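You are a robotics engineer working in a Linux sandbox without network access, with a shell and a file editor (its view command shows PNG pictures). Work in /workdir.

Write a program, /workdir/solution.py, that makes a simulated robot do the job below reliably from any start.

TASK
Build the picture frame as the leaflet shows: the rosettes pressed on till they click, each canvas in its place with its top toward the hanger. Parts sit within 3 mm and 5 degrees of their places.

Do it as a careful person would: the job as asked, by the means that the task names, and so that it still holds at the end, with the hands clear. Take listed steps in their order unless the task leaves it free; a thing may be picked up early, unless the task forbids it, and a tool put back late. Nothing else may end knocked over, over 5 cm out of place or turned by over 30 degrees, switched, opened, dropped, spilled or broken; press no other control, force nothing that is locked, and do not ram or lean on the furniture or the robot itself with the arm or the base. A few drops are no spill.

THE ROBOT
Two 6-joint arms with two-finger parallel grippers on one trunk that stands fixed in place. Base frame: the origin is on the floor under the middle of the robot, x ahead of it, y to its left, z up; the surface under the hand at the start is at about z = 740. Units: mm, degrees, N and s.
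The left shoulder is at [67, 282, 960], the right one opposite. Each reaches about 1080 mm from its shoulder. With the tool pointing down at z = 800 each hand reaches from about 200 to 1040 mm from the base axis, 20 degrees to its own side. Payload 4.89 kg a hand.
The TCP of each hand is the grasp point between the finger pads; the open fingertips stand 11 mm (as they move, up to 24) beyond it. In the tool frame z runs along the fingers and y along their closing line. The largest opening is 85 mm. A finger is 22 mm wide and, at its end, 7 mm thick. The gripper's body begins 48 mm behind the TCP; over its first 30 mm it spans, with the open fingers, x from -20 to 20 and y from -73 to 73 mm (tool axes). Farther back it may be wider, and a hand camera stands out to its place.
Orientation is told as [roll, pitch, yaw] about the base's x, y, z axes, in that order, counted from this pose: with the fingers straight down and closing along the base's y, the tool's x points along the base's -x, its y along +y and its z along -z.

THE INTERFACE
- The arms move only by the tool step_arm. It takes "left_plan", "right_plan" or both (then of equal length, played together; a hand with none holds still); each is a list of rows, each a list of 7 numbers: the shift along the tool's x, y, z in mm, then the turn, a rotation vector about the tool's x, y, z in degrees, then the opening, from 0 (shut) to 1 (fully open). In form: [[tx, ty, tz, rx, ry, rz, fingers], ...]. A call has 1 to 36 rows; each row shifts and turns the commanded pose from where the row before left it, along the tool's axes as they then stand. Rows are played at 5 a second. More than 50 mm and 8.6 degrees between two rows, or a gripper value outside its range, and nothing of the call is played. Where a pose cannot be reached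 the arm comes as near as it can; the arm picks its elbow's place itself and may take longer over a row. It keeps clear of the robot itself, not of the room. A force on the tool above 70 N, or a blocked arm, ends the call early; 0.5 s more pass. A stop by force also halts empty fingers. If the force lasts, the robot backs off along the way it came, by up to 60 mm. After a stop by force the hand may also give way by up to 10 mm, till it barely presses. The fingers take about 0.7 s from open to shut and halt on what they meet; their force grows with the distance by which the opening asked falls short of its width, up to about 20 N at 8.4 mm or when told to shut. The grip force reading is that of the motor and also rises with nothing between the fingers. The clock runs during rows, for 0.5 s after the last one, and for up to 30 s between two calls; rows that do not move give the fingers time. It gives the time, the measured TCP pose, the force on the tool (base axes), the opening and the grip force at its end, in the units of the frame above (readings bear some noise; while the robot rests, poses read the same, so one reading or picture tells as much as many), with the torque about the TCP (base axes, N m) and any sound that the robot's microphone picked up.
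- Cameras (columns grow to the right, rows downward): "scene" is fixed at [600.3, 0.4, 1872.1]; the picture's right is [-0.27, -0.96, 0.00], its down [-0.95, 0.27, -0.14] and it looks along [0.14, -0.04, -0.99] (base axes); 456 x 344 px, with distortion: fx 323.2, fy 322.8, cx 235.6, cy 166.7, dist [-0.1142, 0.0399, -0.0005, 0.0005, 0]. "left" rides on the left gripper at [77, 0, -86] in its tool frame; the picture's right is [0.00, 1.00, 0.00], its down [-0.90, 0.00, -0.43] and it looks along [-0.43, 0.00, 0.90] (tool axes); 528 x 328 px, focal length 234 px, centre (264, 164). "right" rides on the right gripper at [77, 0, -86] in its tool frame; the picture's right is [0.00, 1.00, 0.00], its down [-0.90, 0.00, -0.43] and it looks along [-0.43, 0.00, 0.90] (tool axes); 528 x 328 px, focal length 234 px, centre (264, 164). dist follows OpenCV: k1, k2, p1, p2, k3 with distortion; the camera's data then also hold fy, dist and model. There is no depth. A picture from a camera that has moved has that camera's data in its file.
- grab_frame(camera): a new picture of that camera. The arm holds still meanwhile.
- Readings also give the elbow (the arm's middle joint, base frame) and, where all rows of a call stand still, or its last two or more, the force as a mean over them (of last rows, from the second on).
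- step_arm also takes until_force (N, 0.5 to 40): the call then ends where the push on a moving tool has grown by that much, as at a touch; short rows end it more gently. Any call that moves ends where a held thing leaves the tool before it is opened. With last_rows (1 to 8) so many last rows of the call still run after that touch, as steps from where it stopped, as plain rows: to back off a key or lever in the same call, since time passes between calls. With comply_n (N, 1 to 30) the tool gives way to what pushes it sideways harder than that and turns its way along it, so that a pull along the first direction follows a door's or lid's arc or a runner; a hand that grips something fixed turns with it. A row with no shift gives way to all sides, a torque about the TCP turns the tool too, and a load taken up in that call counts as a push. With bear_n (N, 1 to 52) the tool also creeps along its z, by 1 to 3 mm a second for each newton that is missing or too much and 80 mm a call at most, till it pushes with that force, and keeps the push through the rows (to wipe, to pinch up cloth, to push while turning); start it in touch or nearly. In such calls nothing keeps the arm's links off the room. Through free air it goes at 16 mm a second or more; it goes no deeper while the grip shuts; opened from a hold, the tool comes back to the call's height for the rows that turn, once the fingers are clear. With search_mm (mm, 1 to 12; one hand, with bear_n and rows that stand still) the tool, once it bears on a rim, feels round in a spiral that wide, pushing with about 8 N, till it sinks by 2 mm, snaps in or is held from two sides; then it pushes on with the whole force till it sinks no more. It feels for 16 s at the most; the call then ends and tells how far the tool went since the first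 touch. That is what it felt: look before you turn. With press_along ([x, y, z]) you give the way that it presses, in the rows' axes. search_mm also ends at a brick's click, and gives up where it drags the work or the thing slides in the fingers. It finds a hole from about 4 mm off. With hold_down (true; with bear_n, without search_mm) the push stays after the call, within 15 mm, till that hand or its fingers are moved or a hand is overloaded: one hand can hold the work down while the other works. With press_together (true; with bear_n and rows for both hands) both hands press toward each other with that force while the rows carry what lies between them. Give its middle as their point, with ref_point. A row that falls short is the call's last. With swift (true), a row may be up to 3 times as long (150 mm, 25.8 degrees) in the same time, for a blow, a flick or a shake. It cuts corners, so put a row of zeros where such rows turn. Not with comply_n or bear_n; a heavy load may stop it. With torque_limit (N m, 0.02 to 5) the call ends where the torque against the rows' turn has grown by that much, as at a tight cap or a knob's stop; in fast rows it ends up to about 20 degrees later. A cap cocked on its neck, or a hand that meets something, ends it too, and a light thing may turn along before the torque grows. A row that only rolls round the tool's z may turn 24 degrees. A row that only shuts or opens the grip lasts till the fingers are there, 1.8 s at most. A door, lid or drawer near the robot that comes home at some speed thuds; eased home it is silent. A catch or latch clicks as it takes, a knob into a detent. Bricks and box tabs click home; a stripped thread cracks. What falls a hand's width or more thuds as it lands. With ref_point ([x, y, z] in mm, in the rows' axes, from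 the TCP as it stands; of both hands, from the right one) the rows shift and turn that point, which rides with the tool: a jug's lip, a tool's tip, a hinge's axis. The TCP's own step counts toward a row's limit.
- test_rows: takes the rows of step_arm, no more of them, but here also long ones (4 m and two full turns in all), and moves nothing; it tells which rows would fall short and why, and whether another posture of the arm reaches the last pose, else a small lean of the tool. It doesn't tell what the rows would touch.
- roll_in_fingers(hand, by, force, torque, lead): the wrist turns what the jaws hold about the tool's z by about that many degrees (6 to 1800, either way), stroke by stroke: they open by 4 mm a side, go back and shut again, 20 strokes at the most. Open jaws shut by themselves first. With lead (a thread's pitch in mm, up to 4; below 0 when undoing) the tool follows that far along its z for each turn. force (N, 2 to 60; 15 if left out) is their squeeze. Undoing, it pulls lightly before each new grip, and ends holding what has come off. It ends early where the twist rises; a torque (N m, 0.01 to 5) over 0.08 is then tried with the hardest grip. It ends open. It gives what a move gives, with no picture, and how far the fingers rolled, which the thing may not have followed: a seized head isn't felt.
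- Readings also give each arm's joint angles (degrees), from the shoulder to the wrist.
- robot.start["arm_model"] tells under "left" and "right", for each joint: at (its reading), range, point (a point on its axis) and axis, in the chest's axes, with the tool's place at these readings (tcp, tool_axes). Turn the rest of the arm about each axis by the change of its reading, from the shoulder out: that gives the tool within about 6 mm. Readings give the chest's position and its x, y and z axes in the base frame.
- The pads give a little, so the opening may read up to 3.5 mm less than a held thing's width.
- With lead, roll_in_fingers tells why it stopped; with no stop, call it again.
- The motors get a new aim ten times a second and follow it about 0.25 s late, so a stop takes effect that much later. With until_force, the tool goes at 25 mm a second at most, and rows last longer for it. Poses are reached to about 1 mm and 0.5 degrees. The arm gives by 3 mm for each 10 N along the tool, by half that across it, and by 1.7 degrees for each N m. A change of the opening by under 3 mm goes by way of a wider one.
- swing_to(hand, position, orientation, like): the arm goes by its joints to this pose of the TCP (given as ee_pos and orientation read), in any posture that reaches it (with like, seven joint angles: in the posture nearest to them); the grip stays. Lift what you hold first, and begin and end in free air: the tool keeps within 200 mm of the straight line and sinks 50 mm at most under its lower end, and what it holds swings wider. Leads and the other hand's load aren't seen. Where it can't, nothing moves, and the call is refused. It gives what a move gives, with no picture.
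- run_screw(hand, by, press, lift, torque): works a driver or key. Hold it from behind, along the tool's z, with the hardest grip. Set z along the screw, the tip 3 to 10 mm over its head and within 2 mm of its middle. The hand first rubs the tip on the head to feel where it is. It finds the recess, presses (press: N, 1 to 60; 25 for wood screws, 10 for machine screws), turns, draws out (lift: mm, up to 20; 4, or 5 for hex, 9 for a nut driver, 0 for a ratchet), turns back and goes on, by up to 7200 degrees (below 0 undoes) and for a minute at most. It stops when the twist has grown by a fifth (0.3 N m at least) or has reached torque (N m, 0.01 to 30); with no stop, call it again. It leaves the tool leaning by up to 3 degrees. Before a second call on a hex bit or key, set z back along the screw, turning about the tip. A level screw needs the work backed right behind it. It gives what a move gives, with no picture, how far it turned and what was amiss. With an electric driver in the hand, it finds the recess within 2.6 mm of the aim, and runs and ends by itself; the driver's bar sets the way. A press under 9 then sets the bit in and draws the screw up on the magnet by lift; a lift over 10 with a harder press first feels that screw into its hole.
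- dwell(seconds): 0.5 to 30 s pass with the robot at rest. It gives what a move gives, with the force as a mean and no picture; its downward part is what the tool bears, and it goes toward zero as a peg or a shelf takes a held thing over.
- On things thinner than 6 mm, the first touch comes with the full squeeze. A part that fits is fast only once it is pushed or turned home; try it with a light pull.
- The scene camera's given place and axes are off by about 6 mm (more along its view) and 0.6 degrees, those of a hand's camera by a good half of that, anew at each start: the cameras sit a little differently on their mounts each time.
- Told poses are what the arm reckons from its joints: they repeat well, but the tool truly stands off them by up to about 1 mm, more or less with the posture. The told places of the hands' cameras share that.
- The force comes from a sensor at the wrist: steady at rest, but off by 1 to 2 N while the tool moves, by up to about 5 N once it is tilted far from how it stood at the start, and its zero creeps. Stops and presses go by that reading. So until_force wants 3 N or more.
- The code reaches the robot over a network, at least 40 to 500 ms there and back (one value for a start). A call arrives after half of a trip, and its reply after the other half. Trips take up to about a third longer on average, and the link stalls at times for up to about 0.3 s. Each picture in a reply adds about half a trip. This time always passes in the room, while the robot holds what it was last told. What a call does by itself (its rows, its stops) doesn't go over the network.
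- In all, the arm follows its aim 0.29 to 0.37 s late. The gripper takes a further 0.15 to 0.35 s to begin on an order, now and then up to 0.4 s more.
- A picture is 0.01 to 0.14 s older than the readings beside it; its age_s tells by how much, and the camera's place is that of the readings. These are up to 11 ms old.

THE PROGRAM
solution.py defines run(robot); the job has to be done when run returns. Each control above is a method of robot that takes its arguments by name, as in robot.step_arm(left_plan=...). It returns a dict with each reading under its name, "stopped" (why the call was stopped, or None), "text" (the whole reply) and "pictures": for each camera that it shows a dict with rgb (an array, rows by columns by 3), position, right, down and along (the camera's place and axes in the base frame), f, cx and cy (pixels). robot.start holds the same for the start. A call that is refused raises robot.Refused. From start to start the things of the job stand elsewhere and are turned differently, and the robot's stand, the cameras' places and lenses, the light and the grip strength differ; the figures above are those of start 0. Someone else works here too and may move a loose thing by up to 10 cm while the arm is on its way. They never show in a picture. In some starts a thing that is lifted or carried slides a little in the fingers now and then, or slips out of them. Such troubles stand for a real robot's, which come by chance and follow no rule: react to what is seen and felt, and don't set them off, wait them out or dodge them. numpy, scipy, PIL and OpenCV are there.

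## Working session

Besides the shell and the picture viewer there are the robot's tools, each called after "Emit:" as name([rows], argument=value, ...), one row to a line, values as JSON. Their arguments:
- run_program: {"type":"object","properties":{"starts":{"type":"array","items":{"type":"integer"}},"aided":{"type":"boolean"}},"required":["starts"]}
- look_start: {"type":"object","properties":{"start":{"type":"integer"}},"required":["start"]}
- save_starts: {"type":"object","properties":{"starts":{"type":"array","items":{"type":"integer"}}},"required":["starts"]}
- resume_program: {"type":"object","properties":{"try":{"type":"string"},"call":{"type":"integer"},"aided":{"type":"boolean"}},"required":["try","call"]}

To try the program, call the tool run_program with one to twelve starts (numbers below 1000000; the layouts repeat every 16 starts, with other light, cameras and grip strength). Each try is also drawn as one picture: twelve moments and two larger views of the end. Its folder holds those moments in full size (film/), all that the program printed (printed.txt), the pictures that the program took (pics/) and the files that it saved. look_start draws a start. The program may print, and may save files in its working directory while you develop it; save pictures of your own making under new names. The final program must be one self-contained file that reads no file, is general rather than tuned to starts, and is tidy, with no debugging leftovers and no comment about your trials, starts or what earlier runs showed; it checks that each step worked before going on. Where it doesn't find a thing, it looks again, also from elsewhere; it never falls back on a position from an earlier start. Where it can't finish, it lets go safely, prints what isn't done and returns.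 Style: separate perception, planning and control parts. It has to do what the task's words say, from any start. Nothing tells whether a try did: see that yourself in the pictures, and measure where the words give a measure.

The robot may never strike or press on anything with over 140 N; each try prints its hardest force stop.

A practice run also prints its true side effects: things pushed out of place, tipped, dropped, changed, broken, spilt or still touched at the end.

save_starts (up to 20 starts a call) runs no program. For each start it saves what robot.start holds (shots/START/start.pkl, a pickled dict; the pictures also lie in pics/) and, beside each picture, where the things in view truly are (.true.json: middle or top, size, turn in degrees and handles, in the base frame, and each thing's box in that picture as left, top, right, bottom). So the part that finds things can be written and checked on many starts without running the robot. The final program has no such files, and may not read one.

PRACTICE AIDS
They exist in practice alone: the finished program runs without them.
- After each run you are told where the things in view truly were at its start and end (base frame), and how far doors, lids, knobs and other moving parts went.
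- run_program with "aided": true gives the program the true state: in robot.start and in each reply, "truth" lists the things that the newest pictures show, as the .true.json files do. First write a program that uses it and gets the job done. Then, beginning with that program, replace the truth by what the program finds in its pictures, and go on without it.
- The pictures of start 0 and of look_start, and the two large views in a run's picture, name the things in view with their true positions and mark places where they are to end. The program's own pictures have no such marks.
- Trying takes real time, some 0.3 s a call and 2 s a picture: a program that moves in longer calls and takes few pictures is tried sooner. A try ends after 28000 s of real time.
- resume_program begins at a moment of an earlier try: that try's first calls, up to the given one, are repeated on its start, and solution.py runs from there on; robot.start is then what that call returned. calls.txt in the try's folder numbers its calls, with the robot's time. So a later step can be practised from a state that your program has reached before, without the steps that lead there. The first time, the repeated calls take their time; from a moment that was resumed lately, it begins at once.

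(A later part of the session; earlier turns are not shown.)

```bash
cd /workdir && sed -n 400,761p src/c_*.py
```

```text
    lopsided = [(calm * (picture - picture[::-1, ::-1]))[paired] for picture in (seen, known)]
    return likeness(seen[visible], known[visible]), likeness(*lopsided)


def hanger_side(views, board):
    """Above zero if the brass ring lies on the board's +y side, below if on the other."""
    angle = np.radians(np.arange(20, 161, 10))
    evidence = []
    for side in (1, -1):
        peaks = []
        for view in views:
            ring = np.stack([np.c_[r * np.cos(angle), side * (HANGER[1] - 10 + r * np.sin(angle)),
                                   np.full(len(angle), HANGER[2])] for r in np.arange(7, 18)])
            points = apply(board, ring)
            if view.sees(points.reshape(-1, 3)).all():
                colours = tints(sample(view.smooth, view.project(points)), view.camera.table_colour)
                peaks.append(np.median(np.ptp(colours[..., 1] - colours[..., 2], axis=0)))
        evidence.append(np.median(peaks) if peaks else 0.0)
    return evidence[0] - evidence[1]


def look_template(kind, yaw, step):
    """A zero-mean picture of a part with a rim of table, and the area that it covers."""
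    half = np.array(kind.size[:2]) / 2 + (3 if kind.motif else 10)
    extent = np.ceil(abs(turn("z", yaw)[:2, :2]) @ half / step)
    x, y = np.meshgrid(*(np.arange(-2 * n, 2 * n + 1) * step / 2 for n in extent))
    x, y = np.moveaxis(np.dstack([x, y]) @ turn("z", yaw)[:2, :2], 2, 0)
    picture = tints(cv2.GaussianBlur(look_from_above(kind, x, y), (0, 0), 1.3)[::2, ::2], GREEN)
    area = ((abs(x) <= half[0]) & (abs(y) <= half[1]))[::2, ::2]
    return (picture - picture[area].mean(0)) * area[..., None], area.astype(np.float32)


def match_look(image, step, kind, yaws):
    """For each pixel of a map of tints, the best likeness to a part that lies there, and its yaw."""
    stack = np.dstack([image, (image ** 2).sum(2)])
    best, best_yaw = np.zeros(image.shape[:2], np.float32), np.zeros(image.shape[:2])
    for yaw in yaws:
        template, area = look_template(kind, yaw, step)
        match = sum(cv2.filter2D(image[..., c], -1, template[..., c]) for c in range(3))
        sums = cv2.filter2D(stack, -1, area)
        energy = np.maximum(sums[..., 3] - (sums[..., :3] ** 2).sum(2) / area.sum(), 1e-6)
        own = (template ** 2).sum()
        score = match / np.sqrt(own * np.maximum(energy, 0.3 * own)) * np.minimum(1, 4 * own / energy)
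        best_yaw[score > best] = yaw
        best = np.maximum(best, score)
    return best, best_yaw


class TableMap:
    """Some views laid together into one picture of the table from above."""
    STEP = 2.0
    PLANE = TABLE_Z + 12

    def __init__(self, views, low=(560, -740), high=(1240, 740)):
        self.low = np.array(low, float)
        x, y = np.meshgrid(*(np.arange(a, b, self.STEP) for a, b in zip(low, high)))
        self.points = np.dstack([x, y, np.full_like(x, self.PLANE)])
        warped = [self._warp(view) for view in views]
        self._learn_table_colours(views, warped)
        total = sum(weight for _, weight in warped)
        self.seen = total > 0
        self.image = sum(tints(colours, view.camera.table_colour) * weight[..., None]
                         for view, (colours, weight) in zip(views, warped)) / (total[..., None] + 1e-30)
        self.image = self.image.astype(np.float32)
        self.bare = self.seen & (abs(self.image[..., 1]) < 0.2) & (abs(self.image[..., 2]) < 0.2)

    @classmethod
    def around(cls, views, place):
        return cls(views, place[:2, 3] - 300, place[:2, 3] + 300)

    def _warp(self, view):
        pixels = view.project(self.points)
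        inset = sample(cv2.distanceTransform(view.free_pixels(), cv2.DIST_L2, 3), pixels)
        span = np.linalg.norm(self.points - view.eye[:3, 3], axis=2)
        return sample(view.smooth, pixels), (np.minimum(inset / 12, 1) ** 3 * (300 / span) ** 16)

    def _learn_table_colours(self, views, warped):
        middle = (self.points[..., 0] > 660) & (self.points[..., 0] < 1060) & (abs(self.points[..., 1]) < 560)
        for camera in (view.camera for view in views):
            if camera.table_colour is None:
                colours = np.vstack([colours[(weight > 0) & middle]
                                     for view, (colours, weight) in zip(views, warped) if view.camera is camera])
                greenness = (colours[:, 1] + 1) / (colours[:, 0] + 1)
                camera.table_colour = np.median(colours[greenness >= np.percentile(greenness, 35)], axis=0)

    def _disc(self, radius):
        size = 2 * round(radius / self.STEP) + 1
        return cv2.getStructuringElement(cv2.MORPH_ELLIPSE, (size, size))

    def _hull(self, mask):
        result = np.zeros(mask.shape, np.uint8)
        if mask.any():
            cv2.fillConvexPoly(result, cv2.convexHull(cv2.findNonZero(mask.astype(np.uint8))), 1)
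        return result > 0

    @cached_property
    def _extent(self):
        bare = cv2.morphologyEx(self.bare.astype(np.uint8), cv2.MORPH_OPEN, self._disc(8))
        _, labels, stats, _ = cv2.connectedComponentsWithStats(bare)
        areas = np.r_[0, stats[1:, cv2.CC_STAT_AREA]]
        return self._hull(areas[labels] > 0.2 * areas.max())

    @cached_property
    def leaflet(self):
        """What the leaflet at the back of the table stands on or hides."""
        paper = (self.image[..., 1] > 0.22) & (self.image[..., 0] > -0.05) & (self.image[..., 2] > 0)
        paper &= self._extent & (self.points[..., 0] > BACK_LIMIT)
        return self._hull(cv2.morphologyEx(paper.astype(np.uint8), cv2.MORPH_OPEN, self._disc(12)))

    @cached_property
    def top(self):
        """Where the table top is."""
        return self._extent & ~self.leaflet

    def lookup(self, mask, points):
        """The values of a mask of this map at points on the table; False outside it."""
        column, row = np.moveaxis(np.rint((points[..., :2] - self.low) / self.STEP).astype(int), -1, 0)
        inside = (row >= 0) & (row < mask.shape[0]) & (column >= 0) & (column < mask.shape[1])
        return inside & mask[np.clip(row, 0, mask.shape[0] - 1), np.clip(column, 0, mask.shape[1] - 1)]

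    def space_round(self, place, reach):
        """Points over the table round a place, up to the height at which a part would lie on the frame."""
        steps = np.arange(-reach, reach + 1, 5)
        points = np.array(list(itertools.product(steps, steps, (7, 15, 23, 31)))) + np.r_[place[:2, 3], TABLE_Z]
        return points[self.lookup(self.top, points)]

    @cached_property
    def _coarse(self):
        return cv2.pyrDown(self.image)

    def find(self, kind, allowed, count):
        """Up to count best matches of a kind whose middles lie in the allowed mask."""
        swing = np.clip(np.degrees(20 / kind.size[0]), 4, 15)
        yaws = [0.0] if kind is ROSETTE else np.arange(0, kind.symmetry, swing)
        score, best_yaw = match_look(self._coarse, 2 * self.STEP, kind, yaws)
        score[~allowed[::2, ::2]] = 0
        found = []
        while len(found) < count and score.max() > 0.4:
            row, column = np.unravel_index(score.argmax(), score.shape)
            yaws = best_yaw[row, column] + swing * np.linspace(-2 / 3, 2 / 3, 5)
            found.append(self._refine(kind, 2 * row, 2 * column, yaws))
            score[self.covered_by(found[-1], 8)[::2, ::2]] = 0
            score[row, column] = 0
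        return found

    def _refine(self, kind, row, column, yaws):
        half = round((np.hypot(*kind.size[:2]) / 2 + 24) / self.STEP)
        window = np.pad(self.image, ((half, half), (half, half), (0, 0)))
        window = window[row:row + 2 * half + 1, column:column + 2 * half + 1]
        middle = slice(half - 3, half + 4)
        score, best_yaw = (grid[middle, middle] for grid in match_look(window, self.STEP, kind, yaws))
        best = np.unravel_index(score.argmax(), score.shape)
        x, y = self.low + self.STEP * np.array([column + best[1] - 3, row + best[0] - 3])
        return Part(kind, level(x, y, TABLE_Z, best_yaw[best]), float(score[best]))

    def covered_by(self, part, margin):
        local = apply(inverse(part.place), self.points)
        return (abs(local[..., :2]) < np.array(part.kind.size[:2]) / 2 + margin).all(2)


def detect(table_map, views, wanted, allowed, least_support=0.0):
    """Looks for so many parts of each kind in the allowed mask of a map. Large things are looked for first."""
    found = []
    for kind in sorted(wanted, key=lambda kind: -kind.size[0] * kind.size[1]):
        candidates = []
        for part in table_map.find(kind, allowed, wanted[kind] + 2):
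            near = sorted(views, key=lambda view: -view.sees(apply(part.place, kind.shape.corners)).sum()
                          + distance(view.eye, part.place) / 1000)[:2]
            place, support = fit_lying(near, part, shift=8)
            if kind.motif:
                place = upright_canvas(near[0], kind, place)
            if support >= least_support:
                candidates.append(Part(kind, place, (2 * part.score + support) / 3))
        for part in sorted(candidates, key=lambda part: -part.score)[:wanted[kind]]:
            if part.score > 0.5:
                found.append(part)
                allowed = allowed & ~table_map.covered_by(part, 3)
    return found


def upright_canvas(view, kind, place):
    """The pose of a canvas, turned half round if its picture shows the other way up."""
    return place @ level(0, 0, 0, 180) if motif_match(view, kind, place)[1] < 0 else place


# --------------------------------------------------------------------------------------
# Finding a part in any pose, also on top of others
# --------------------------------------------------------------------------------------

def colour_misfit(seen, expected):
    """From 0 for like tints to 1 for quite unlike ones. Light and shade count for less."""
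    squares = (seen - expected) ** 2 @ np.array([0.4, 1, 1], np.float32)
    return squares / (squares + 0.09)


@cache
def probes_of(kind):
    """Points of a part that show a known tint from every side, and those tints."""
    length, width, height = kind.size
    if kind.righted:
        points, colours = probes_of(kind.upright)
        return apply(kind.stance, points), colours
    if kind.motif:
        x, y = np.meshgrid(np.linspace(-31, 31, 10), np.linspace(-21, 21, 7))
        blurred = cv2.GaussianBlur(kind.shape.picture, (0, 0), 0.8)
        colours = sample(blurred, np.dstack([x + 33.75, y + 23.75]) / 2.5).reshape(-1, 3)
        return np.c_[x.ravel(), y.ravel(), np.full(x.size, height)], tints(colours, GREEN)
    axes = [np.linspace(-half + 1.5, half - 1.5, count)
            for half, count in ((length / 2, 5 if kind is ROSETTE else 14), (width / 2, 5 if kind is ROSETTE else 3))]
    points = np.array(list(itertools.product(*axes, (1.5, height - 1.5))))
    points = points[within(points, kind.shape.boxes)]
    return points, tints([kind.shape.patches[0][0]] * len(points), GREEN)


class Surprise:
    """One view at half its size, set against what the table with some known bodies should look like."""

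    def __init__(self, view, bodies):
        self.view = view
        self.free = view.free_pixels()[::2, ::2]
        self.seen = tints(cv2.pyrDown(view.smooth), view.camera.table_colour)
        expected, self.depth = self._render(bodies)
        self.misfit = colour_misfit(self.seen, tints(cv2.GaussianBlur(expected, (0, 0), 0.6), GREEN))

    def _render(self, bodies):
        view, size = self.view, self.free.shape
        pixels = 2 * np.indices(size)[::-1].reshape(2, -1).T
        rays = np.c_[(pixels - view.centre) / view.focal, np.ones(len(pixels))]
        colours, depth = np.full((*size, 3), GREEN, np.float32), np.full(size, np.inf)
        for shape, place in bodies:
            eye = inverse(place) @ view.eye
            ways = rays @ eye[:3, :3].T
            aimed = np.isfinite(first_hits(eye[:3, 3], ways, shape.corners[None, [0, -1]]))
            hits = np.full(len(rays), np.inf)
            hits[aimed] = first_hits(eye[:3, 3], ways[aimed], shape.boxes)
            nearest = hits.reshape(size) < depth
            depth[nearest] = hits.reshape(size)[nearest]
            points = 0.999 * (eye[:3, 3] + np.minimum(hits, 1e4)[:, None] * ways).reshape(*size, 3)
            paint(colours, shape, np.where(nearest, points[..., 0], 1e4), points[..., 1])
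        return colours, depth

    def locate(self, points):
        """The pixels of points, and whether the points would show there."""
        local = apply(inverse(self.view.eye), points)
        pixels = np.rint((local[..., :2] / np.maximum(local[..., 2:], 1) * self.view.focal + self.view.centre) / 2)
        index = tuple(np.clip(pixels[..., 1 - i], 0, self.free.shape[i] - 1).astype(int) for i in (0, 1))
        return index, (self.free[index] > 0) & (local[..., 2] < self.depth[index] + 2)

    def gains(self, points, colours):
        """How much better these tints at these points explain the picture, and which of the points show."""
        index, shown = self.locate(points)
        return (self.misfit[index] - colour_misfit(self.seen[index], colours)) * shown, shown


def presence(surprises, kind, place):
    """From -1 to 1: whether the colours speak for a part at that pose. It is 0 if too little of it would show."""
    points, colours = probes_of(kind)
    gains, shown = np.hstack([surprise.gains(apply(place, points), colours) for surprise in surprises])
    return gains.sum() / shown.sum() if shown.sum() >= len(points) / 5 else 0.0


def colour_scores(surprises, kind, places):
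    """For many poses, how much a part in each of them would explain of the pictures."""
    probes, colours = probes_of(kind)
    scores = []
    for batch in np.array_split(places, len(places) // 1000 + 1):
        points = np.einsum("nij,kj->nki", batch[:, :3, :3], probes) + batch[:, None, :3, 3]
        sunk = np.maximum(TABLE_Z - points[..., 2].min(1), 0)
        scores.append(np.mean([surprise.gains(points, colours)[0].mean(1) for surprise in surprises], 0) - 0.02 * sunk)
    return np.concatenate(scores)


def likely_poses(surprises, kind, middles, count):
    """The level poses, with their middles at some of the given points, for which the colours speak most."""
    odd, shown = 0, 0
    for surprise in surprises:
        index, visible = surprise.locate(middles)
        odd, shown = odd + surprise.misfit[index] * visible, shown + visible
    oddness = odd / np.maximum(shown, 2)
    middles = middles[np.argsort(-oddness)[:min(3000, max(1, (oddness > 0.3).sum()))]]
    yaws = np.arange(0, kind.symmetry, 45 if kind is ROSETTE else np.clip(np.degrees(24 / kind.size[0]), 5, 18))
    places = twists(np.array([(x, y, z - kind.size[2] / 2, 0, 0, yaw) for x, y, z in middles for yaw in yaws]))
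    scores = colour_scores(surprises, kind, places)
    for _ in range(count):
        best = places[scores.argmax()]
        yield best
        scores[(abs(apply(inverse(best), places[:, :3, 3])[:, :2]) < np.array(kind.size[:2]) / 2 + 5).all(1)] = -1


def climb(surprises, kind, place):
    """Moves a pose to where the colours speak most for it, by trying ever closer clouds of poses round it."""
    random = np.random.default_rng(0)
    swing = 0 if kind is ROSETTE else np.clip(np.degrees(20 / kind.size[0]), 5, 12)
    spread = np.array([max(4, kind.size[0] / 20), 4, 5, swing if kind.motif else 0, swing, swing])
    for _ in range(12):
        steps = random.normal(size=(400, 6)) * spread
        best = steps[np.argsort(-colour_scores(surprises, kind, place @ twists(steps)))[:40]]
        place, spread = place @ twist(best.mean(0)), 1.2 * best.std(0)
    return place


def fit_stray(views, kind, place, occluders):
    """Refines a part in all directions. Returns its pose and the support for it."""
    middle = pose((0, 0, kind.size[2] / 2))
    swing, roll = (np.degrees(4 / size) for size in kind.size[:2])
    for ranges in ((5, 2.5, 3, 0, 0, ROSETTE.symmetry / 2 if kind is ROSETTE else 0), (0, 1, 1.5, roll, swing, swing),
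                   (2, 1, 1, 0, 0, 0)):
        fit = fit_bodies(views, [(kind.shape, place)], place @ middle, ranges, (3, 3, 3, 3, 3, 5), occluders)
        place = fit.motion @ place
    return place, fit.support


def hole_evidence(views, part, occluders):
    """From -1 to 1: whether a rosette shows a dark hole where its underside should be, and none on its top."""
    place, evidence = part.place @ part.kind.stance, []
    middles = np.array([(0, 0, 0), *circle(1.2, 6), *circle(2.4, 12)])
    targets = middles[:, None] + np.vstack([circle(1.2, 4), circle(5.5, 12)])
    for view in views:
        sight = apply(inverse(place), view.eye[:3, 3])
        facing = sight[2] / np.linalg.norm(sight)
        points = apply(place, targets + (0, 0, 10 * (facing > 0)))
        if abs(facing) > 0.3 and view.sees(points[0], occluders).all():
            brightness = sample(view.smooth, view.project(points))[..., :2].sum(2)
            contrast = (brightness[:, :4].mean(1) / (brightness[:, 4:].min(1) + 1)).min()
            evidence.append(np.sign(facing) * np.clip((contrast - 0.78) / 0.2, -1, 1))
    return np.mean(evidence) if evidence else 0.0


def is_propped_up(kind, place, bodies):
    """Whether a part at that pose is off the table and touches something that could bear it."""
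    points = apply(place, kind.shape.edges[0])
    return (apply(place, kind.shape.corners[::2])[:, 2].max() > TABLE_Z + 4
            and any(within(apply(inverse(other), points), shape.boxes, 3).any() for shape, other in bodies))


def fit_stances(views, part, bodies):
    """How a part that may have fallen lies: on which of its faces, and on the table or on one of the bodies."""
    middle, is_round = apply(part.place, (0, 0, part.kind.size[2] / 2)), part.kind.upright is ROSETTE
    fits = []
    for kind in stances_of(part.kind.upright):
        for yaw in range(0, 360, 360 if not kind.righted else 45 if is_round else 180):
            guess = Part(kind, level(*middle[:2], TABLE_Z, yaw_of(part.place) + yaw))
            fits.append(Part(kind, *fit_lying(views, guess, bodies, 7, 24 if is_round else 6)))
            guess = part.place @ level(0, 0, (part.kind.size[2] - kind.size[2]) / 2, yaw)
            place, support = fit_stray(views, kind, guess, bodies)
            if is_propped_up(kind, place, bodies):
                fits.append(Part(kind, place, support - 0.05))
    return max(fits, key=lambda fit: fit.score + 0.05 * (fit.kind.righted is None)
               + (0.25 * hole_evidence(views, fit, bodies) if is_round else 0))


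def find_stray(views, kind, bodies, middles):
    """A part that the known bodies do not account for, with its middle near one of some points: a list of 0 or 1."""
    surprises = [Surprise(view, bodies) for view in views]
    place = max((climb(surprises, kind, place) for place in likely_poses(surprises, kind, middles, 3)),
                key=lambda place: colour_scores(surprises, kind, place[None])[0])
    if presence(surprises, kind, place) < 0.05:
        return []
    part = fit_stances(views, Part(kind, place), bodies)
    return [part] if part.score > 0.35 else []
```

```bash
cd /workdir && cat src/d_*.py
```

```text
# ======================================================================================
# Planning
# ======================================================================================

CARRY_HEIGHT = TABLE_Z + 42     # of the lowest point of a hand or its load between two places
APPROACH = 45.0                 # height of a hand over its grip before it goes down
BACK_LIMIT = 1060.0             # x up to which a travelling hand is clear of the leaflet
LEANS = np.arange(-45, 46, 7.5)
STEEP_LEANS = (-45, 50, 55)
SIDE_LEANS = (-24, -20, -16, -10, 10, 16, 20, 24)
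SKEWS = (-32, -24, -16, 16, 24, 32)
FERRY_COST = 2.0
WIDE_SLACK, NARROW_SLACK = 14.0, 7.0    # by which the fingers open wider than a part that they take
RELEASE_SLACK = 3.0             # by which the fingers open to let go of a part in the frame
TIPPING = 75.0                  # by which a hand turns a fallen rosette toward upright
MEETING_POINT = (720, 0, 830)   # where one hand passes a fallen bar to the other
MEETING_RUN = 70.0              # how far the hands come straight up to it


class Arm:
    """The reach of one arm."""
    HAND_LENGTH, WRIST_LENGTH, SIDE_OFFSET = 242.0, 99.7, 133.3
    MAX_STRETCH, MAX_ROLL, MIN_WRIST_Z = 809.0, 168.0, TABLE_Z + 85

    def __init__(self, name, start):
        self.name = name
        self.side = 1 if name == "left" else -1
        self.base = np.array(start["chest position"]) + start["arm_model"][name]["point"][0]

    def posture(self, tools):
        """For tool poses: the span from shoulder to wrist, the last joint's angle, and the wrist's height."""
        ahead = tools[..., :3, 2]
        wrist = tools[..., :3, 3] - self.HAND_LENGTH * ahead - self.base
        heading = (np.arctan2(wrist[..., 1], wrist[..., 0])
                   + self.side * np.arcsin(self.SIDE_OFFSET / np.hypot(wrist[..., 0], wrist[..., 1])))
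        normal = np.stack([-np.sin(heading), np.cos(heading), np.zeros_like(heading)], -1)
        link = np.cross(ahead, normal)
        wrist = wrist - self.WRIST_LENGTH * link / np.linalg.norm(link, axis=-1, keepdims=True)
        roll = np.arctan2((normal * tools[..., :3, 0]).sum(-1), (normal * tools[..., :3, 1]).sum(-1))
        return np.sqrt((wrist ** 2).sum(-1) - self.SIDE_OFFSET ** 2), np.degrees(roll), wrist[..., 2] + self.base[2]

    def reaches(self, tools, spare=0.0):
        stretch, roll, height = self.posture(tools)
        return ((stretch <= self.MAX_STRETCH - spare) & (abs(roll) <= self.MAX_ROLL - spare)
                & (height >= self.MIN_WRIST_Z) & (self.side * tools[..., 1, 3] > -320))

    def works_at(self, tools, spare=0.0):
        """Whether it reaches these poses, and those from which it comes down to them."""
        return self.reaches(tools, spare) & self.reaches(raised(tools, APPROACH), spare)

    @property
    def rest(self):
        return pose((560, 560 * self.side, 1000), TOOL_DOWN)

    def viewpoint(self, target, span, yaw=0.0, pitch=0.0):
        """A tool pose whose camera looks at the target from that far, leaning as much as reach requires."""
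        outward = np.cross(target - self.base, UP)
        outward /= np.linalg.norm(outward)
        for lean in np.arange(0, 46, 5):
            rotation = twist(np.r_[0, 0, 0, lean * outward])[:3, :3] @ turn("z", yaw) @ turn("y", pitch) @ TOOL_DOWN
            tool = pose(target, rotation @ CAMERA_MOUNT[:3, :3]) @ pose((0, 0, -span)) @ inverse(CAMERA_MOUNT)
            if self.reaches(tool) and apply(tool, hand_points(MAX_OPENING))[:, 2].min() > CARRY_HEIGHT - 5:
                return tool
        return None


@cache
def hand_points(gap):
    """Points on the outside of a hand with its camera, in the tool frame."""
    outline = Shape(4.0)
    for low, high in hand_boxes(gap):
        outline.block(low, high)
    directions = np.array([d for d in itertools.product((-1, 0, 1), repeat=3) if any(d)], float)
    housing = CAMERA_MOUNT[:3, 3] + 32 * directions / np.linalg.norm(directions, axis=1, keepdims=True)
    return np.vstack([outline.edges[0], corners_of(hand_boxes(gap)), housing])


def is_clear(points, obstacles, margin):
    """Whether the points can come straight down without touching the table or a level (shape, pose)."""
    points = points[points[:, 2] < CARRY_HEIGHT]
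    for shape, place in obstacles:
        local = apply(inverse(place), points)[:, None]
        low, high = shape.boxes[:, 0], shape.boxes[:, 1]
        over = ((local[..., :2] > low[:, :2] - margin) & (local[..., :2] < high[:, :2] + margin)).all(2)
        if (over & (local[..., 2] < high[:, 2] + 1)).any():
            return False
    return bool((points[:, 2] > TABLE_Z + 0.5).all())


@dataclass(eq=False)
class Grip:
    """One way to hold a part. Poses are those of the tool in the part's frame."""
    approach: np.ndarray    # as the fingers shut
    held: np.ndarray        # once the pads have set the part straight
    width: float
    cost: float
    slacks: tuple = (WIDE_SLACK, NARROW_SLACK)

    def points(self, tool, slack):
        """The hand's outline at a tool pose, from open by slack to shut on the part."""
        return apply(tool, np.vstack([hand_points(self.width), hand_points(self.width + slack)]))


def leaning_grip(kind, shift, yaw, width, lean):
    """The tool pose that centres the pads' contact on the part, with the tool leaning about their closing line."""
    rotation = turn("y", lean) @ TOOL_DOWN
    along, up = np.meshgrid(np.linspace(-FINGER_HALF_WIDTH, FINGER_HALF_WIDTH, 45), np.linspace(0, 20, 41))
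    pad = np.c_[along.ravel(), np.zeros(along.size), finger_length(width) - up.ravel()] @ rotation.T
    height = kind.tip_height - pad[:, 2].min()
    touching = pad[pad[:, 2] + height < kind.size[2]]
    return level(shift, 0, 0, yaw) @ pose((-touching[:, 0].mean(), 0, height), rotation)


@cache
def grips_for(kind):
    """The grips that are exact enough to set a part into its place, cheapest first."""
    grips = []
    for (shift, yaw, width), lean in itertools.product(kind.grips, LEANS):
        tool = leaning_grip(kind, shift, yaw, width, lean)
        slope = max(sighting_slope(kind, inverse(tool) @ pose((slide, 0, 0)), width) for slide in (-3, 3))
        cost = (lean / 28) ** 2 + (shift / 70) ** 2 + min(0.7 * slope, 3) + 0.4 * (width > 60)
        if apply(tool, hand_points(width))[:, 2].min() > 1 and apply(tool, CAMERA_MOUNT[:3, 3])[2] > 62:
            grips.append(Grip(tool, tool, width, cost))
    return sorted(grips, key=lambda grip: grip.cost)


def steep_grips(kind):
    for (shift, yaw, width), lean in itertools.product(kind.grips, STEEP_LEANS):
        for skew in (0, kind.symmetry / 2) if kind is ROSETTE else (0,):
            tool = leaning_grip(kind, shift, yaw + skew, width, lean)
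            yield Grip(tool, tool, width, 1 + (lean / 28) ** 2 + (shift / 70) ** 2)


def turned_about_tips(grip, rotation):
    tips = pose(apply(grip.held, (0, 0, finger_length(grip.width))))
    return tips @ pose(rotation=rotation) @ inverse(tips) @ grip.held


def sideways_grips(kind):
    """The tool leans to a finger's side; the pads tip the bar as they shut."""
    for grip, lean in itertools.product(grips_for(kind), SIDE_LEANS):
        tool = turned_about_tips(grip, turn("x", lean))
        tool = raised(tool, 1.0 - grip.points(tool, NARROW_SLACK)[:, 2].min())
        tips = apply(tool, [(x, y, finger_length(grip.width)) for y in (-grip.width / 2, grip.width / 2)
                            for x in (-FINGER_HALF_WIDTH, FINGER_HALF_WIDTH)])
        if tips[:, 2].reshape(2, 2).min(1).max() < kind.size[2] - 2.8:
            yield Grip(tool, grip.held, grip.width, grip.cost + 2 + (lean / 12) ** 2, (NARROW_SLACK,))


def skew_grips(kind):
    """The tool stands askew; the pads swing the bar round on the table as they shut."""
    for grip, skew in itertools.product(grips_for(kind), SKEWS):
        angle = np.radians(abs(skew))
        slack = round(grip.width * (1 / np.cos(angle) - 1) + 2 * FINGER_HALF_WIDTH * np.tan(angle) + WIDE_SLACK)
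        if grip.held[2, 2] > -0.85:
            yield Grip(turned_about_tips(grip, turn("z", skew)), grip.held, grip.width,
                       grip.cost + 5 + (skew / 15) ** 2, (slack,))


@cache
def fetching_grips_for(kind):
    """The exact grips and rougher ones that reach farther, cheapest first."""
    grips = [*grips_for(kind), *steep_grips(kind)]
    if kind.landmarks:
        grips += [*sideways_grips(kind), *skew_grips(kind)]
    return sorted(grips, key=lambda grip: grip.cost)


def tipped(kind, grip):
    """The pose over a spot of the table from which a fallen rosette drops a turn nearer to upright."""
    place = pose(rotation=turn("y", -TIPPING))
    points = apply(place, np.vstack([kind.shape.edges[0], grip.points(grip.held, NARROW_SLACK)]))
    return raised(place, 1.5 - points[:, 2].min())


@dataclass(eq=False)
class Handover:
    """A fallen bar goes to the other hand, which takes it a quarter turn nearer to upright."""
    place: np.ndarray       # of the bar as the giver knows it
    taker: Arm
    grip: Grip
    righted_place: np.ndarray


@dataclass(eq=False)
class Move:
    """One carry. The part goes to a slot, or to a spot on the table, or else it is turned toward upright."""
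    arm: Arm
    part: Part
    turned: float           # by which of its symmetries the part's frame is turned for the grip
    grip: Grip
    slack: float            # by which the fingers open wider than the part
    cost: float
    slot: Slot = None
    spot: np.ndarray = None

    @property
    def source(self):
        return self.part.place @ level(0, 0, 0, self.turned)


class Layout:
    """Where everything is thought to be."""

    def __init__(self, board, table_map):
        self.board = board
        self.table_map = table_map
        self.loose = []
        self.fitted = {}    # slot: the pose of its part in the board's frame

    def open_slots(self):
        """The empty slots of the first step that is not done."""
        steps = ([slot for slot in step if slot not in self.fitted] for step in STEPS)
        return next((slots for slots in steps if slots), [])

    def missing(self):
        """How many parts of each kind are known neither in the frame nor on the table."""
        needed = Counter(slot.kind for slot in SLOTS if slot not in self.fitted)
        return needed - Counter(part.kind.upright for part in self.loose)

    def seat(self, slot):
        """Where the slot's part belongs. A short divider goes by the notch of the long one, as that stands."""
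        shift = np.zeros(3)
        if slot.kind is SHORT_DIVIDER and SPINE in self.fitted:
            notch = slot.seat[:3, 3] * (1, 0, 0)
            shift = (apply(self.fitted[SPINE], notch) - notch) * (1, 1, 0)
        return self.board @ pose(shift) @ slot.seat

    def frame(self, without=None):
        """The board and what is on it, as (shape, pose)."""
        return [(BOARD.shape, self.board)] + [(slot.kind.shape, self.board @ place)
                                              for slot, place in self.fitted.items() if slot is not without]

    def ideal_frame(self):
        """The same with each part in the middle of its play, as far as a finger would nudge it."""
        return [(BOARD.shape, self.board)] + [(slot.kind.shape, self.board @ slot.seat) for slot in self.fitted]

    def bodies(self, without=None):
        return self.frame() + [(part.kind.shape, part.place) for part in self.loose if part is not without]

    def near(self, place, without=None):
        return [body for body in self.bodies(without)
                if distance(body[1], place) < 230 + np.linalg.norm(body[0].corners[-1])]

    def leaves_room(self, points, tool, without=None):
        """Whether some points round a tool pose are clear of the table and of all that is on it."""
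        return (is_clear(points, self.near(tool, without), 2.0)
                and not self.table_map.lookup(self.table_map.leaflet, points).any())


class Planner:
    """Chooses arms, grips and the order of the parts within a step."""

    def __init__(self, arms, layout):
        self.arms, self.layout = arms, layout
        self.shunned = []   # tool poses under which something has gone wrong

    def shuns(self, tool):
        return any(distance(tool, other) < 8 and angle_between(tool, other) < 5 for other in self.shunned)

    def placings(self, slot):
        """The (arm, grip) with which a part can be set into the slot, cheapest first."""
        seat = raised(self.layout.board @ slot.seat, slot.kind.release_height)
        obstacles = self.layout.ideal_frame()
        result = []
        for grip in grips_for(slot.kind):
            tool = seat @ grip.held
            arms = [arm for arm in self.arms if arm.works_at(tool, spare=3)]
            if arms and not self.shuns(tool) and is_clear(grip.points(tool, RELEASE_SLACK), obstacles, 0.7):
                result += [(arm, grip) for arm in arms]
        return result

    def has_room(self, arm, tool, width):
        """Whether a hand that holds something so wide can go down to about that pose at the frame."""
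        points = apply(raised(tool, 3.5), hand_points(width))
        return arm.reaches(tool, spare=-5) and is_clear(points, self.layout.ideal_frame(), -0.5)

    def dipping_paths(self, arm, slot, load):
        """The tool's ways to take a canvas into its cell. A corner between dividers is the best to go first."""
        corners = sorted(itertools.product((-1, 1), repeat=2), key=lambda corner: slot.seat[:2, 3] @ corner)
        paths = ([place @ inverse(load.held) for place in dipping_path(self.layout.seat(slot), corner)]
                 for corner in [*corners, (0, 0)])
        return [path for path in paths if all(self.has_room(arm, tool, load.width) for tool in path)]

    def handover(self, giver, kind, grip):
        """How an arm that holds a fallen bar by that grip can pass it on, or None."""
        taker = next(arm for arm in self.arms if arm is not giver)
        for swing in (0, -20, 20, -40, 40):
            place = level(*MEETING_POINT, swing) @ pose(rotation=turn("x", -45 * giver.side))
            place = place @ level(0, 0, 0, 90 - 90 * giver.side)
            righted_place = place @ kind.stance @ inverse(kind.righted.stance)
            for other in grips_for(kind.righted):
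                apart = abs(grip.held[0, 3] - other.held[0, 3])
                ways = ((giver, place @ grip.held), (taker, righted_place @ other.held))
                if apart > 39 and max(grip.held[2, 2], other.held[2, 2]) < -0.999 and all(
                        arm.reaches(tool @ pose((0, 0, -back)), 10) for arm, tool in ways for back in (0, MEETING_RUN)):
                    return Handover(place, taker, other, righted_place)
        return None

    def rightings(self, kind):
        """The (arm, grip) with which a fallen part can be turned toward upright, cheapest first."""
        ways = [(arm, grip) for grip in grips_for(kind) for arm in self.arms]
        if kind.upright is not ROSETTE:
            return [(arm, grip) for arm, grip in ways if grip.held[2, 2] < -0.999 and self.handover(arm, kind, grip)]
        releases = [tipped(kind, grip) @ grip.held for _, grip in ways]
        return [way for way, tool in zip(ways, releases) if tool[2, 2] < -0.55 and (tool @ CAMERA_MOUNT)[2, 3] > 55]

    def picking(self, arm, part, grip):
        """(turn, slack) with which the arm can take a part by the grip, or None."""
        for turned in np.arange(0, 360, part.kind.symmetry):
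            tool = part.place @ level(0, 0, 0, turned) @ grip.approach
            if not arm.works_at(tool, spare=-5 * (grip.cost > 3.5)) or self.shuns(tool):
                continue
            for slack in np.minimum(grip.slacks, MAX_OPENING - grip.width):
                points = grip.points(tool, slack)
                if grip.approach is not grip.held:
                    swept = apply(tool @ inverse(grip.held), part.kind.shape.edges[0])
                    points = np.vstack([points, np.maximum(swept, (-np.inf, -np.inf, TABLE_Z + 1))])
                if self.layout.leaves_room(points, tool, without=part):
                    return turned, slack
        return None

    def direct(self, part, ways, slot):
        """A carry by the first of some (arm, grip) with which the part can be taken, or None."""
        for arm, grip in ways:
            found = self.picking(arm, part, grip)
            if found:
                travel = distance(part.place, self.layout.seat(slot)) if slot else 0
                return Move(arm, part, found[0], grip, found[1], slot=slot,
                            cost=grip.cost + 0.3 * (found[1] < WIDE_SLACK) + travel / 2000)
        return None

    def free_spots(self, part):
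        """Level poses on the bare table, with room for the fingers all round."""
        table_map = self.layout.table_map
        free = table_map.top & ~table_map.covered_by(Part(BOARD, self.layout.board), 20)
        for other in self.layout.loose:
            if other is not part:
                free &= ~table_map.covered_by(other, 0)
        for tool in self.shunned:
            free &= np.linalg.norm(table_map.points[..., :2] - tool[:2, 3], axis=2) > 15
        room = cv2.distanceTransform(free.astype(np.uint8), cv2.DIST_L2, 3) * table_map.STEP > 24
        spots = np.array([level(x, y, TABLE_Z, yaw) for x in range(660, 961, 20) for y in range(-520, 521, 20)
                          for yaw in range(0, 360, 15)])
        length, width, _ = part.kind.size
        outline = np.array([(x, y, 0, 1) for x in np.linspace(-length / 2, length / 2, 9)
                            for y in (-width / 2, 0, width / 2)])
        points = np.einsum("nij,kj->nki", spots, outline)
        return spots[table_map.lookup(room, points).all(1)]

    def cheapest_release(self, part, width, tools, costs):
        """The index of the cheapest of some tool poses at which a hand has room to let go of a part, or None."""
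        points = hand_points(width + NARROW_SLACK)
        return next((index for index in np.argsort(costs)[:300] if np.isfinite(costs[index])
                     and self.layout.leaves_room(apply(raised(tools[index], 3.5), points), tools[index], part)), None)

    def resting_spot(self, arm, load, tool, attitude=pose()):
        """The pose at which a load can be set down with the least travel, or None. It may be asked to be tilted."""
        part = Part(load.kind, tool @ load.held)
        spots = self.free_spots(part) @ attitude
        tools = spots @ inverse(load.held)
        effort = np.linalg.norm(tools[:, :3, 3] - tool[:3, 3], axis=1) - 40 * (tools[:, :3, 0] @ tool[:3, 0])
        effort += np.maximum(spots[:, 0, 3] - 820, 0)
        index = self.cheapest_release(part, load.width, tools, np.where(arm.works_at(tools, spare=10), effort, np.inf))
        return None if index is None else spots[index]

    def ferry(self, part, ways):
        """A carry to a spot on the table from which the part can go on by one of some (arm, grip)."""
        spots = self.free_spots(part)
        onward = np.full(len(spots), np.inf)
        for arm, grip in ways[:12]:
            onward = np.minimum(onward, np.where(arm.works_at(spots @ grip.held, spare=10), grip.cost, np.inf))
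        detour = sum(np.linalg.norm(spots[:, :2, 3] - place[:2, 3], axis=1) for place in (part.place, self.layout.board))
        best = None
        for grip, arm in itertools.product(fetching_grips_for(part.kind), self.arms):
            floor = FERRY_COST + 0.4 * grip.cost
            if not np.isfinite(onward).any() or best and floor + onward.min() >= best.cost - 0.3:
                break
            found = self.picking(arm, part, grip)
            if found:
                tools = spots @ grip.held
                costs = np.where(arm.works_at(tools, spare=6), floor + onward + detour / 2000, np.inf)
                index = self.cheapest_release(part, grip.width, tools, costs)
                if index is not None and (best is None or costs[index] < best.cost):
                    best = Move(arm, part, found[0], grip, found[1], costs[index], spot=spots[index])
        return best

    def move_for(self, part, ways, slot=None):
        """The carry by one of some (arm, grip), or one that makes it possible or much easier; or None."""
        move = self.direct(part, ways, slot)
        if ways and (move is None or move.cost > FERRY_COST + ways[0][1].cost + 0.3):
            options = [option for option in (move, self.ferry(part, ways)) if option]
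            move = min(options, key=lambda option: option.cost, default=None)
        return move

    def moves_to(self, slots, parts):
        """The carries of the best pairing of parts with slots, cheapest first."""
        costs, placings = np.full((len(slots), len(parts)), 1e6), [self.placings(slot) for slot in slots]
        for (i, slot), (j, part) in itertools.product(enumerate(slots), enumerate(parts)):
            if part.kind is slot.kind and placings[i]:
                move = self.direct(part, placings[i], slot)
                costs[i, j] = min(move.cost if move else np.inf, FERRY_COST + placings[i][0][1].cost + 0.5)
        for i, j in sorted(zip(*linear_sum_assignment(costs)), key=lambda pair: costs[pair]):
            if costs[i, j] < 1e6:
                yield self.move_for(parts[j], placings[i], slots[i])

    def next_move(self, slots):
        """The next carry toward filling these slots, or None. Parts that have fallen or gone astray go first."""
        parts = [part for part in self.layout.loose if any(part.kind.upright is slot.kind for slot in slots)]
        moves = itertools.chain(
            (self.move_for(part, self.rightings(part.kind)) for part in parts if part.kind.righted),
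            self.moves_to(slots, [part for part in parts if part.is_stray]), self.moves_to(slots, parts))
        return next((move for move in moves if move), None)


class Aim:
    """Where round its seen place a seat may truly lie, given the tries that have missed it."""
    OFFSETS = np.linspace(-2.5, 2.5, 51)

    def __init__(self, play):
        self.play = play
        self.belief = np.outer(*((1 + (self.OFFSETS / spread) ** 2 / 4) ** -2.5 for spread in (0.5, 0.35)))

    def _chances(self, offset, blur):
        """For each true offset of the seat, the chance that a try at the given offset goes in."""
        return ndtr((self.OFFSETS - offset + self.play) / blur) - ndtr((self.OFFSETS - offset - self.play) / blur)

    def missed(self, along, across):
        self.belief *= 1 - 0.9 * np.outer(self._chances(along, 0.2), self._chances(across, 0.2))

    @property
    def best(self):
        """The most promising offset from the seat, as a pose."""
        chances = self._chances(self.OFFSETS[:, None], 0.3)
        chance = chances @ self.belief @ chances.T
        return level(*self.OFFSETS[list(np.unravel_index(chance.argmax(), chance.shape))], 0)


def dipping_path(seat, corner):
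    """Poses of a canvas that dip one of its corners into the cell, push the walls aside with it, and level it."""
    low = pose((35 * corner[0], 25 * corner[1], 0))
    dipped = low @ pose(rotation=turn("y", 6 * corner[0]) @ turn("x", -8.5 * corner[1])) @ inverse(low)
    stations = ((-2.0, 30, dipped), (-2.0, 15, dipped), (-2.0, 6.5, dipped), (1.4, 6.5, dipped), (1.4, 6.5, pose()),
                (0.1, 6.5, pose()), (0.1, CANVAS_RELEASE, pose()))
    return [seat @ pose((*np.multiply(corner, push), height)) @ tilt for push, height, tilt in stations]


def yaw_and_lean(tool):
    """Splits a tool's orientation into a turn about the upright and a lean in the turned frame."""
    axis = np.cross(-UP, tool[:3, 2])
    lean = axis / (np.linalg.norm(axis) + 1e-12) * np.degrees(np.arccos(np.clip(-tool[2, 2], -1, 1)))
    yaw = yaw_of(twist(np.r_[0, 0, 0, -lean])[:3, :3] @ tool[:3, :3] @ TOOL_DOWN)
    return yaw, turn("z", -yaw) @ lean


def route(arm, start, goal, outline):
    """Tool poses from start to goal that keep an outline (tool frame) over the parts and off the leaflet."""
    def made_safe(tool):
        points = apply(tool, outline)
        tool = pose((min(0, BACK_LIMIT - points[:, 0].max()), 0, max(0, CARRY_HEIGHT - points[:, 2].min()))) @ tool
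        inward = np.r_[arm.base[:2] - tool[:2, 3], 0]
        while arm.posture(tool)[0] > arm.MAX_STRETCH + 1:
            tool = pose(3 * inward / np.linalg.norm(inward)) @ tool
        return tool

    def at_height_of(tool, other):
        return raised(tool, max(0, other[2, 3] - tool[2, 3]))

    (yaw, lean), (goal_yaw, goal_lean) = yaw_and_lean(start), yaw_and_lean(goal)
    if distance(start, goal) < 12 and angle_between(start, goal) < 4:
        return [goal]
    candidates = []
    for swing in wrap(goal_yaw - yaw) + np.array([0, -360, 360]):
        count = 2 + int(max(distance(start, goal) / 35, abs(swing) / 7, np.linalg.norm(goal_lean - lean) / 7))
        tools = [made_safe(pose(start[:3, 3] + share * (goal[:3, 3] - start[:3, 3]), turn("z", yaw + share * swing))
                           @ twist(np.r_[0, 0, 0, lean + share * (goal_lean - lean)]) @ pose(rotation=TOOL_DOWN))
                 for share in np.linspace(0, 1, count)]
        candidates.append((abs(np.unwrap(arm.posture(np.array(tools))[1], period=360)).max(), tools))
        if candidates[-1][0] < 174:
            break
    tools = min(candidates, key=lambda candidate: candidate[0])[1]
    return [at_height_of(start, tools[0]), *tools, at_height_of(goal, tools[-1]), goal]
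```

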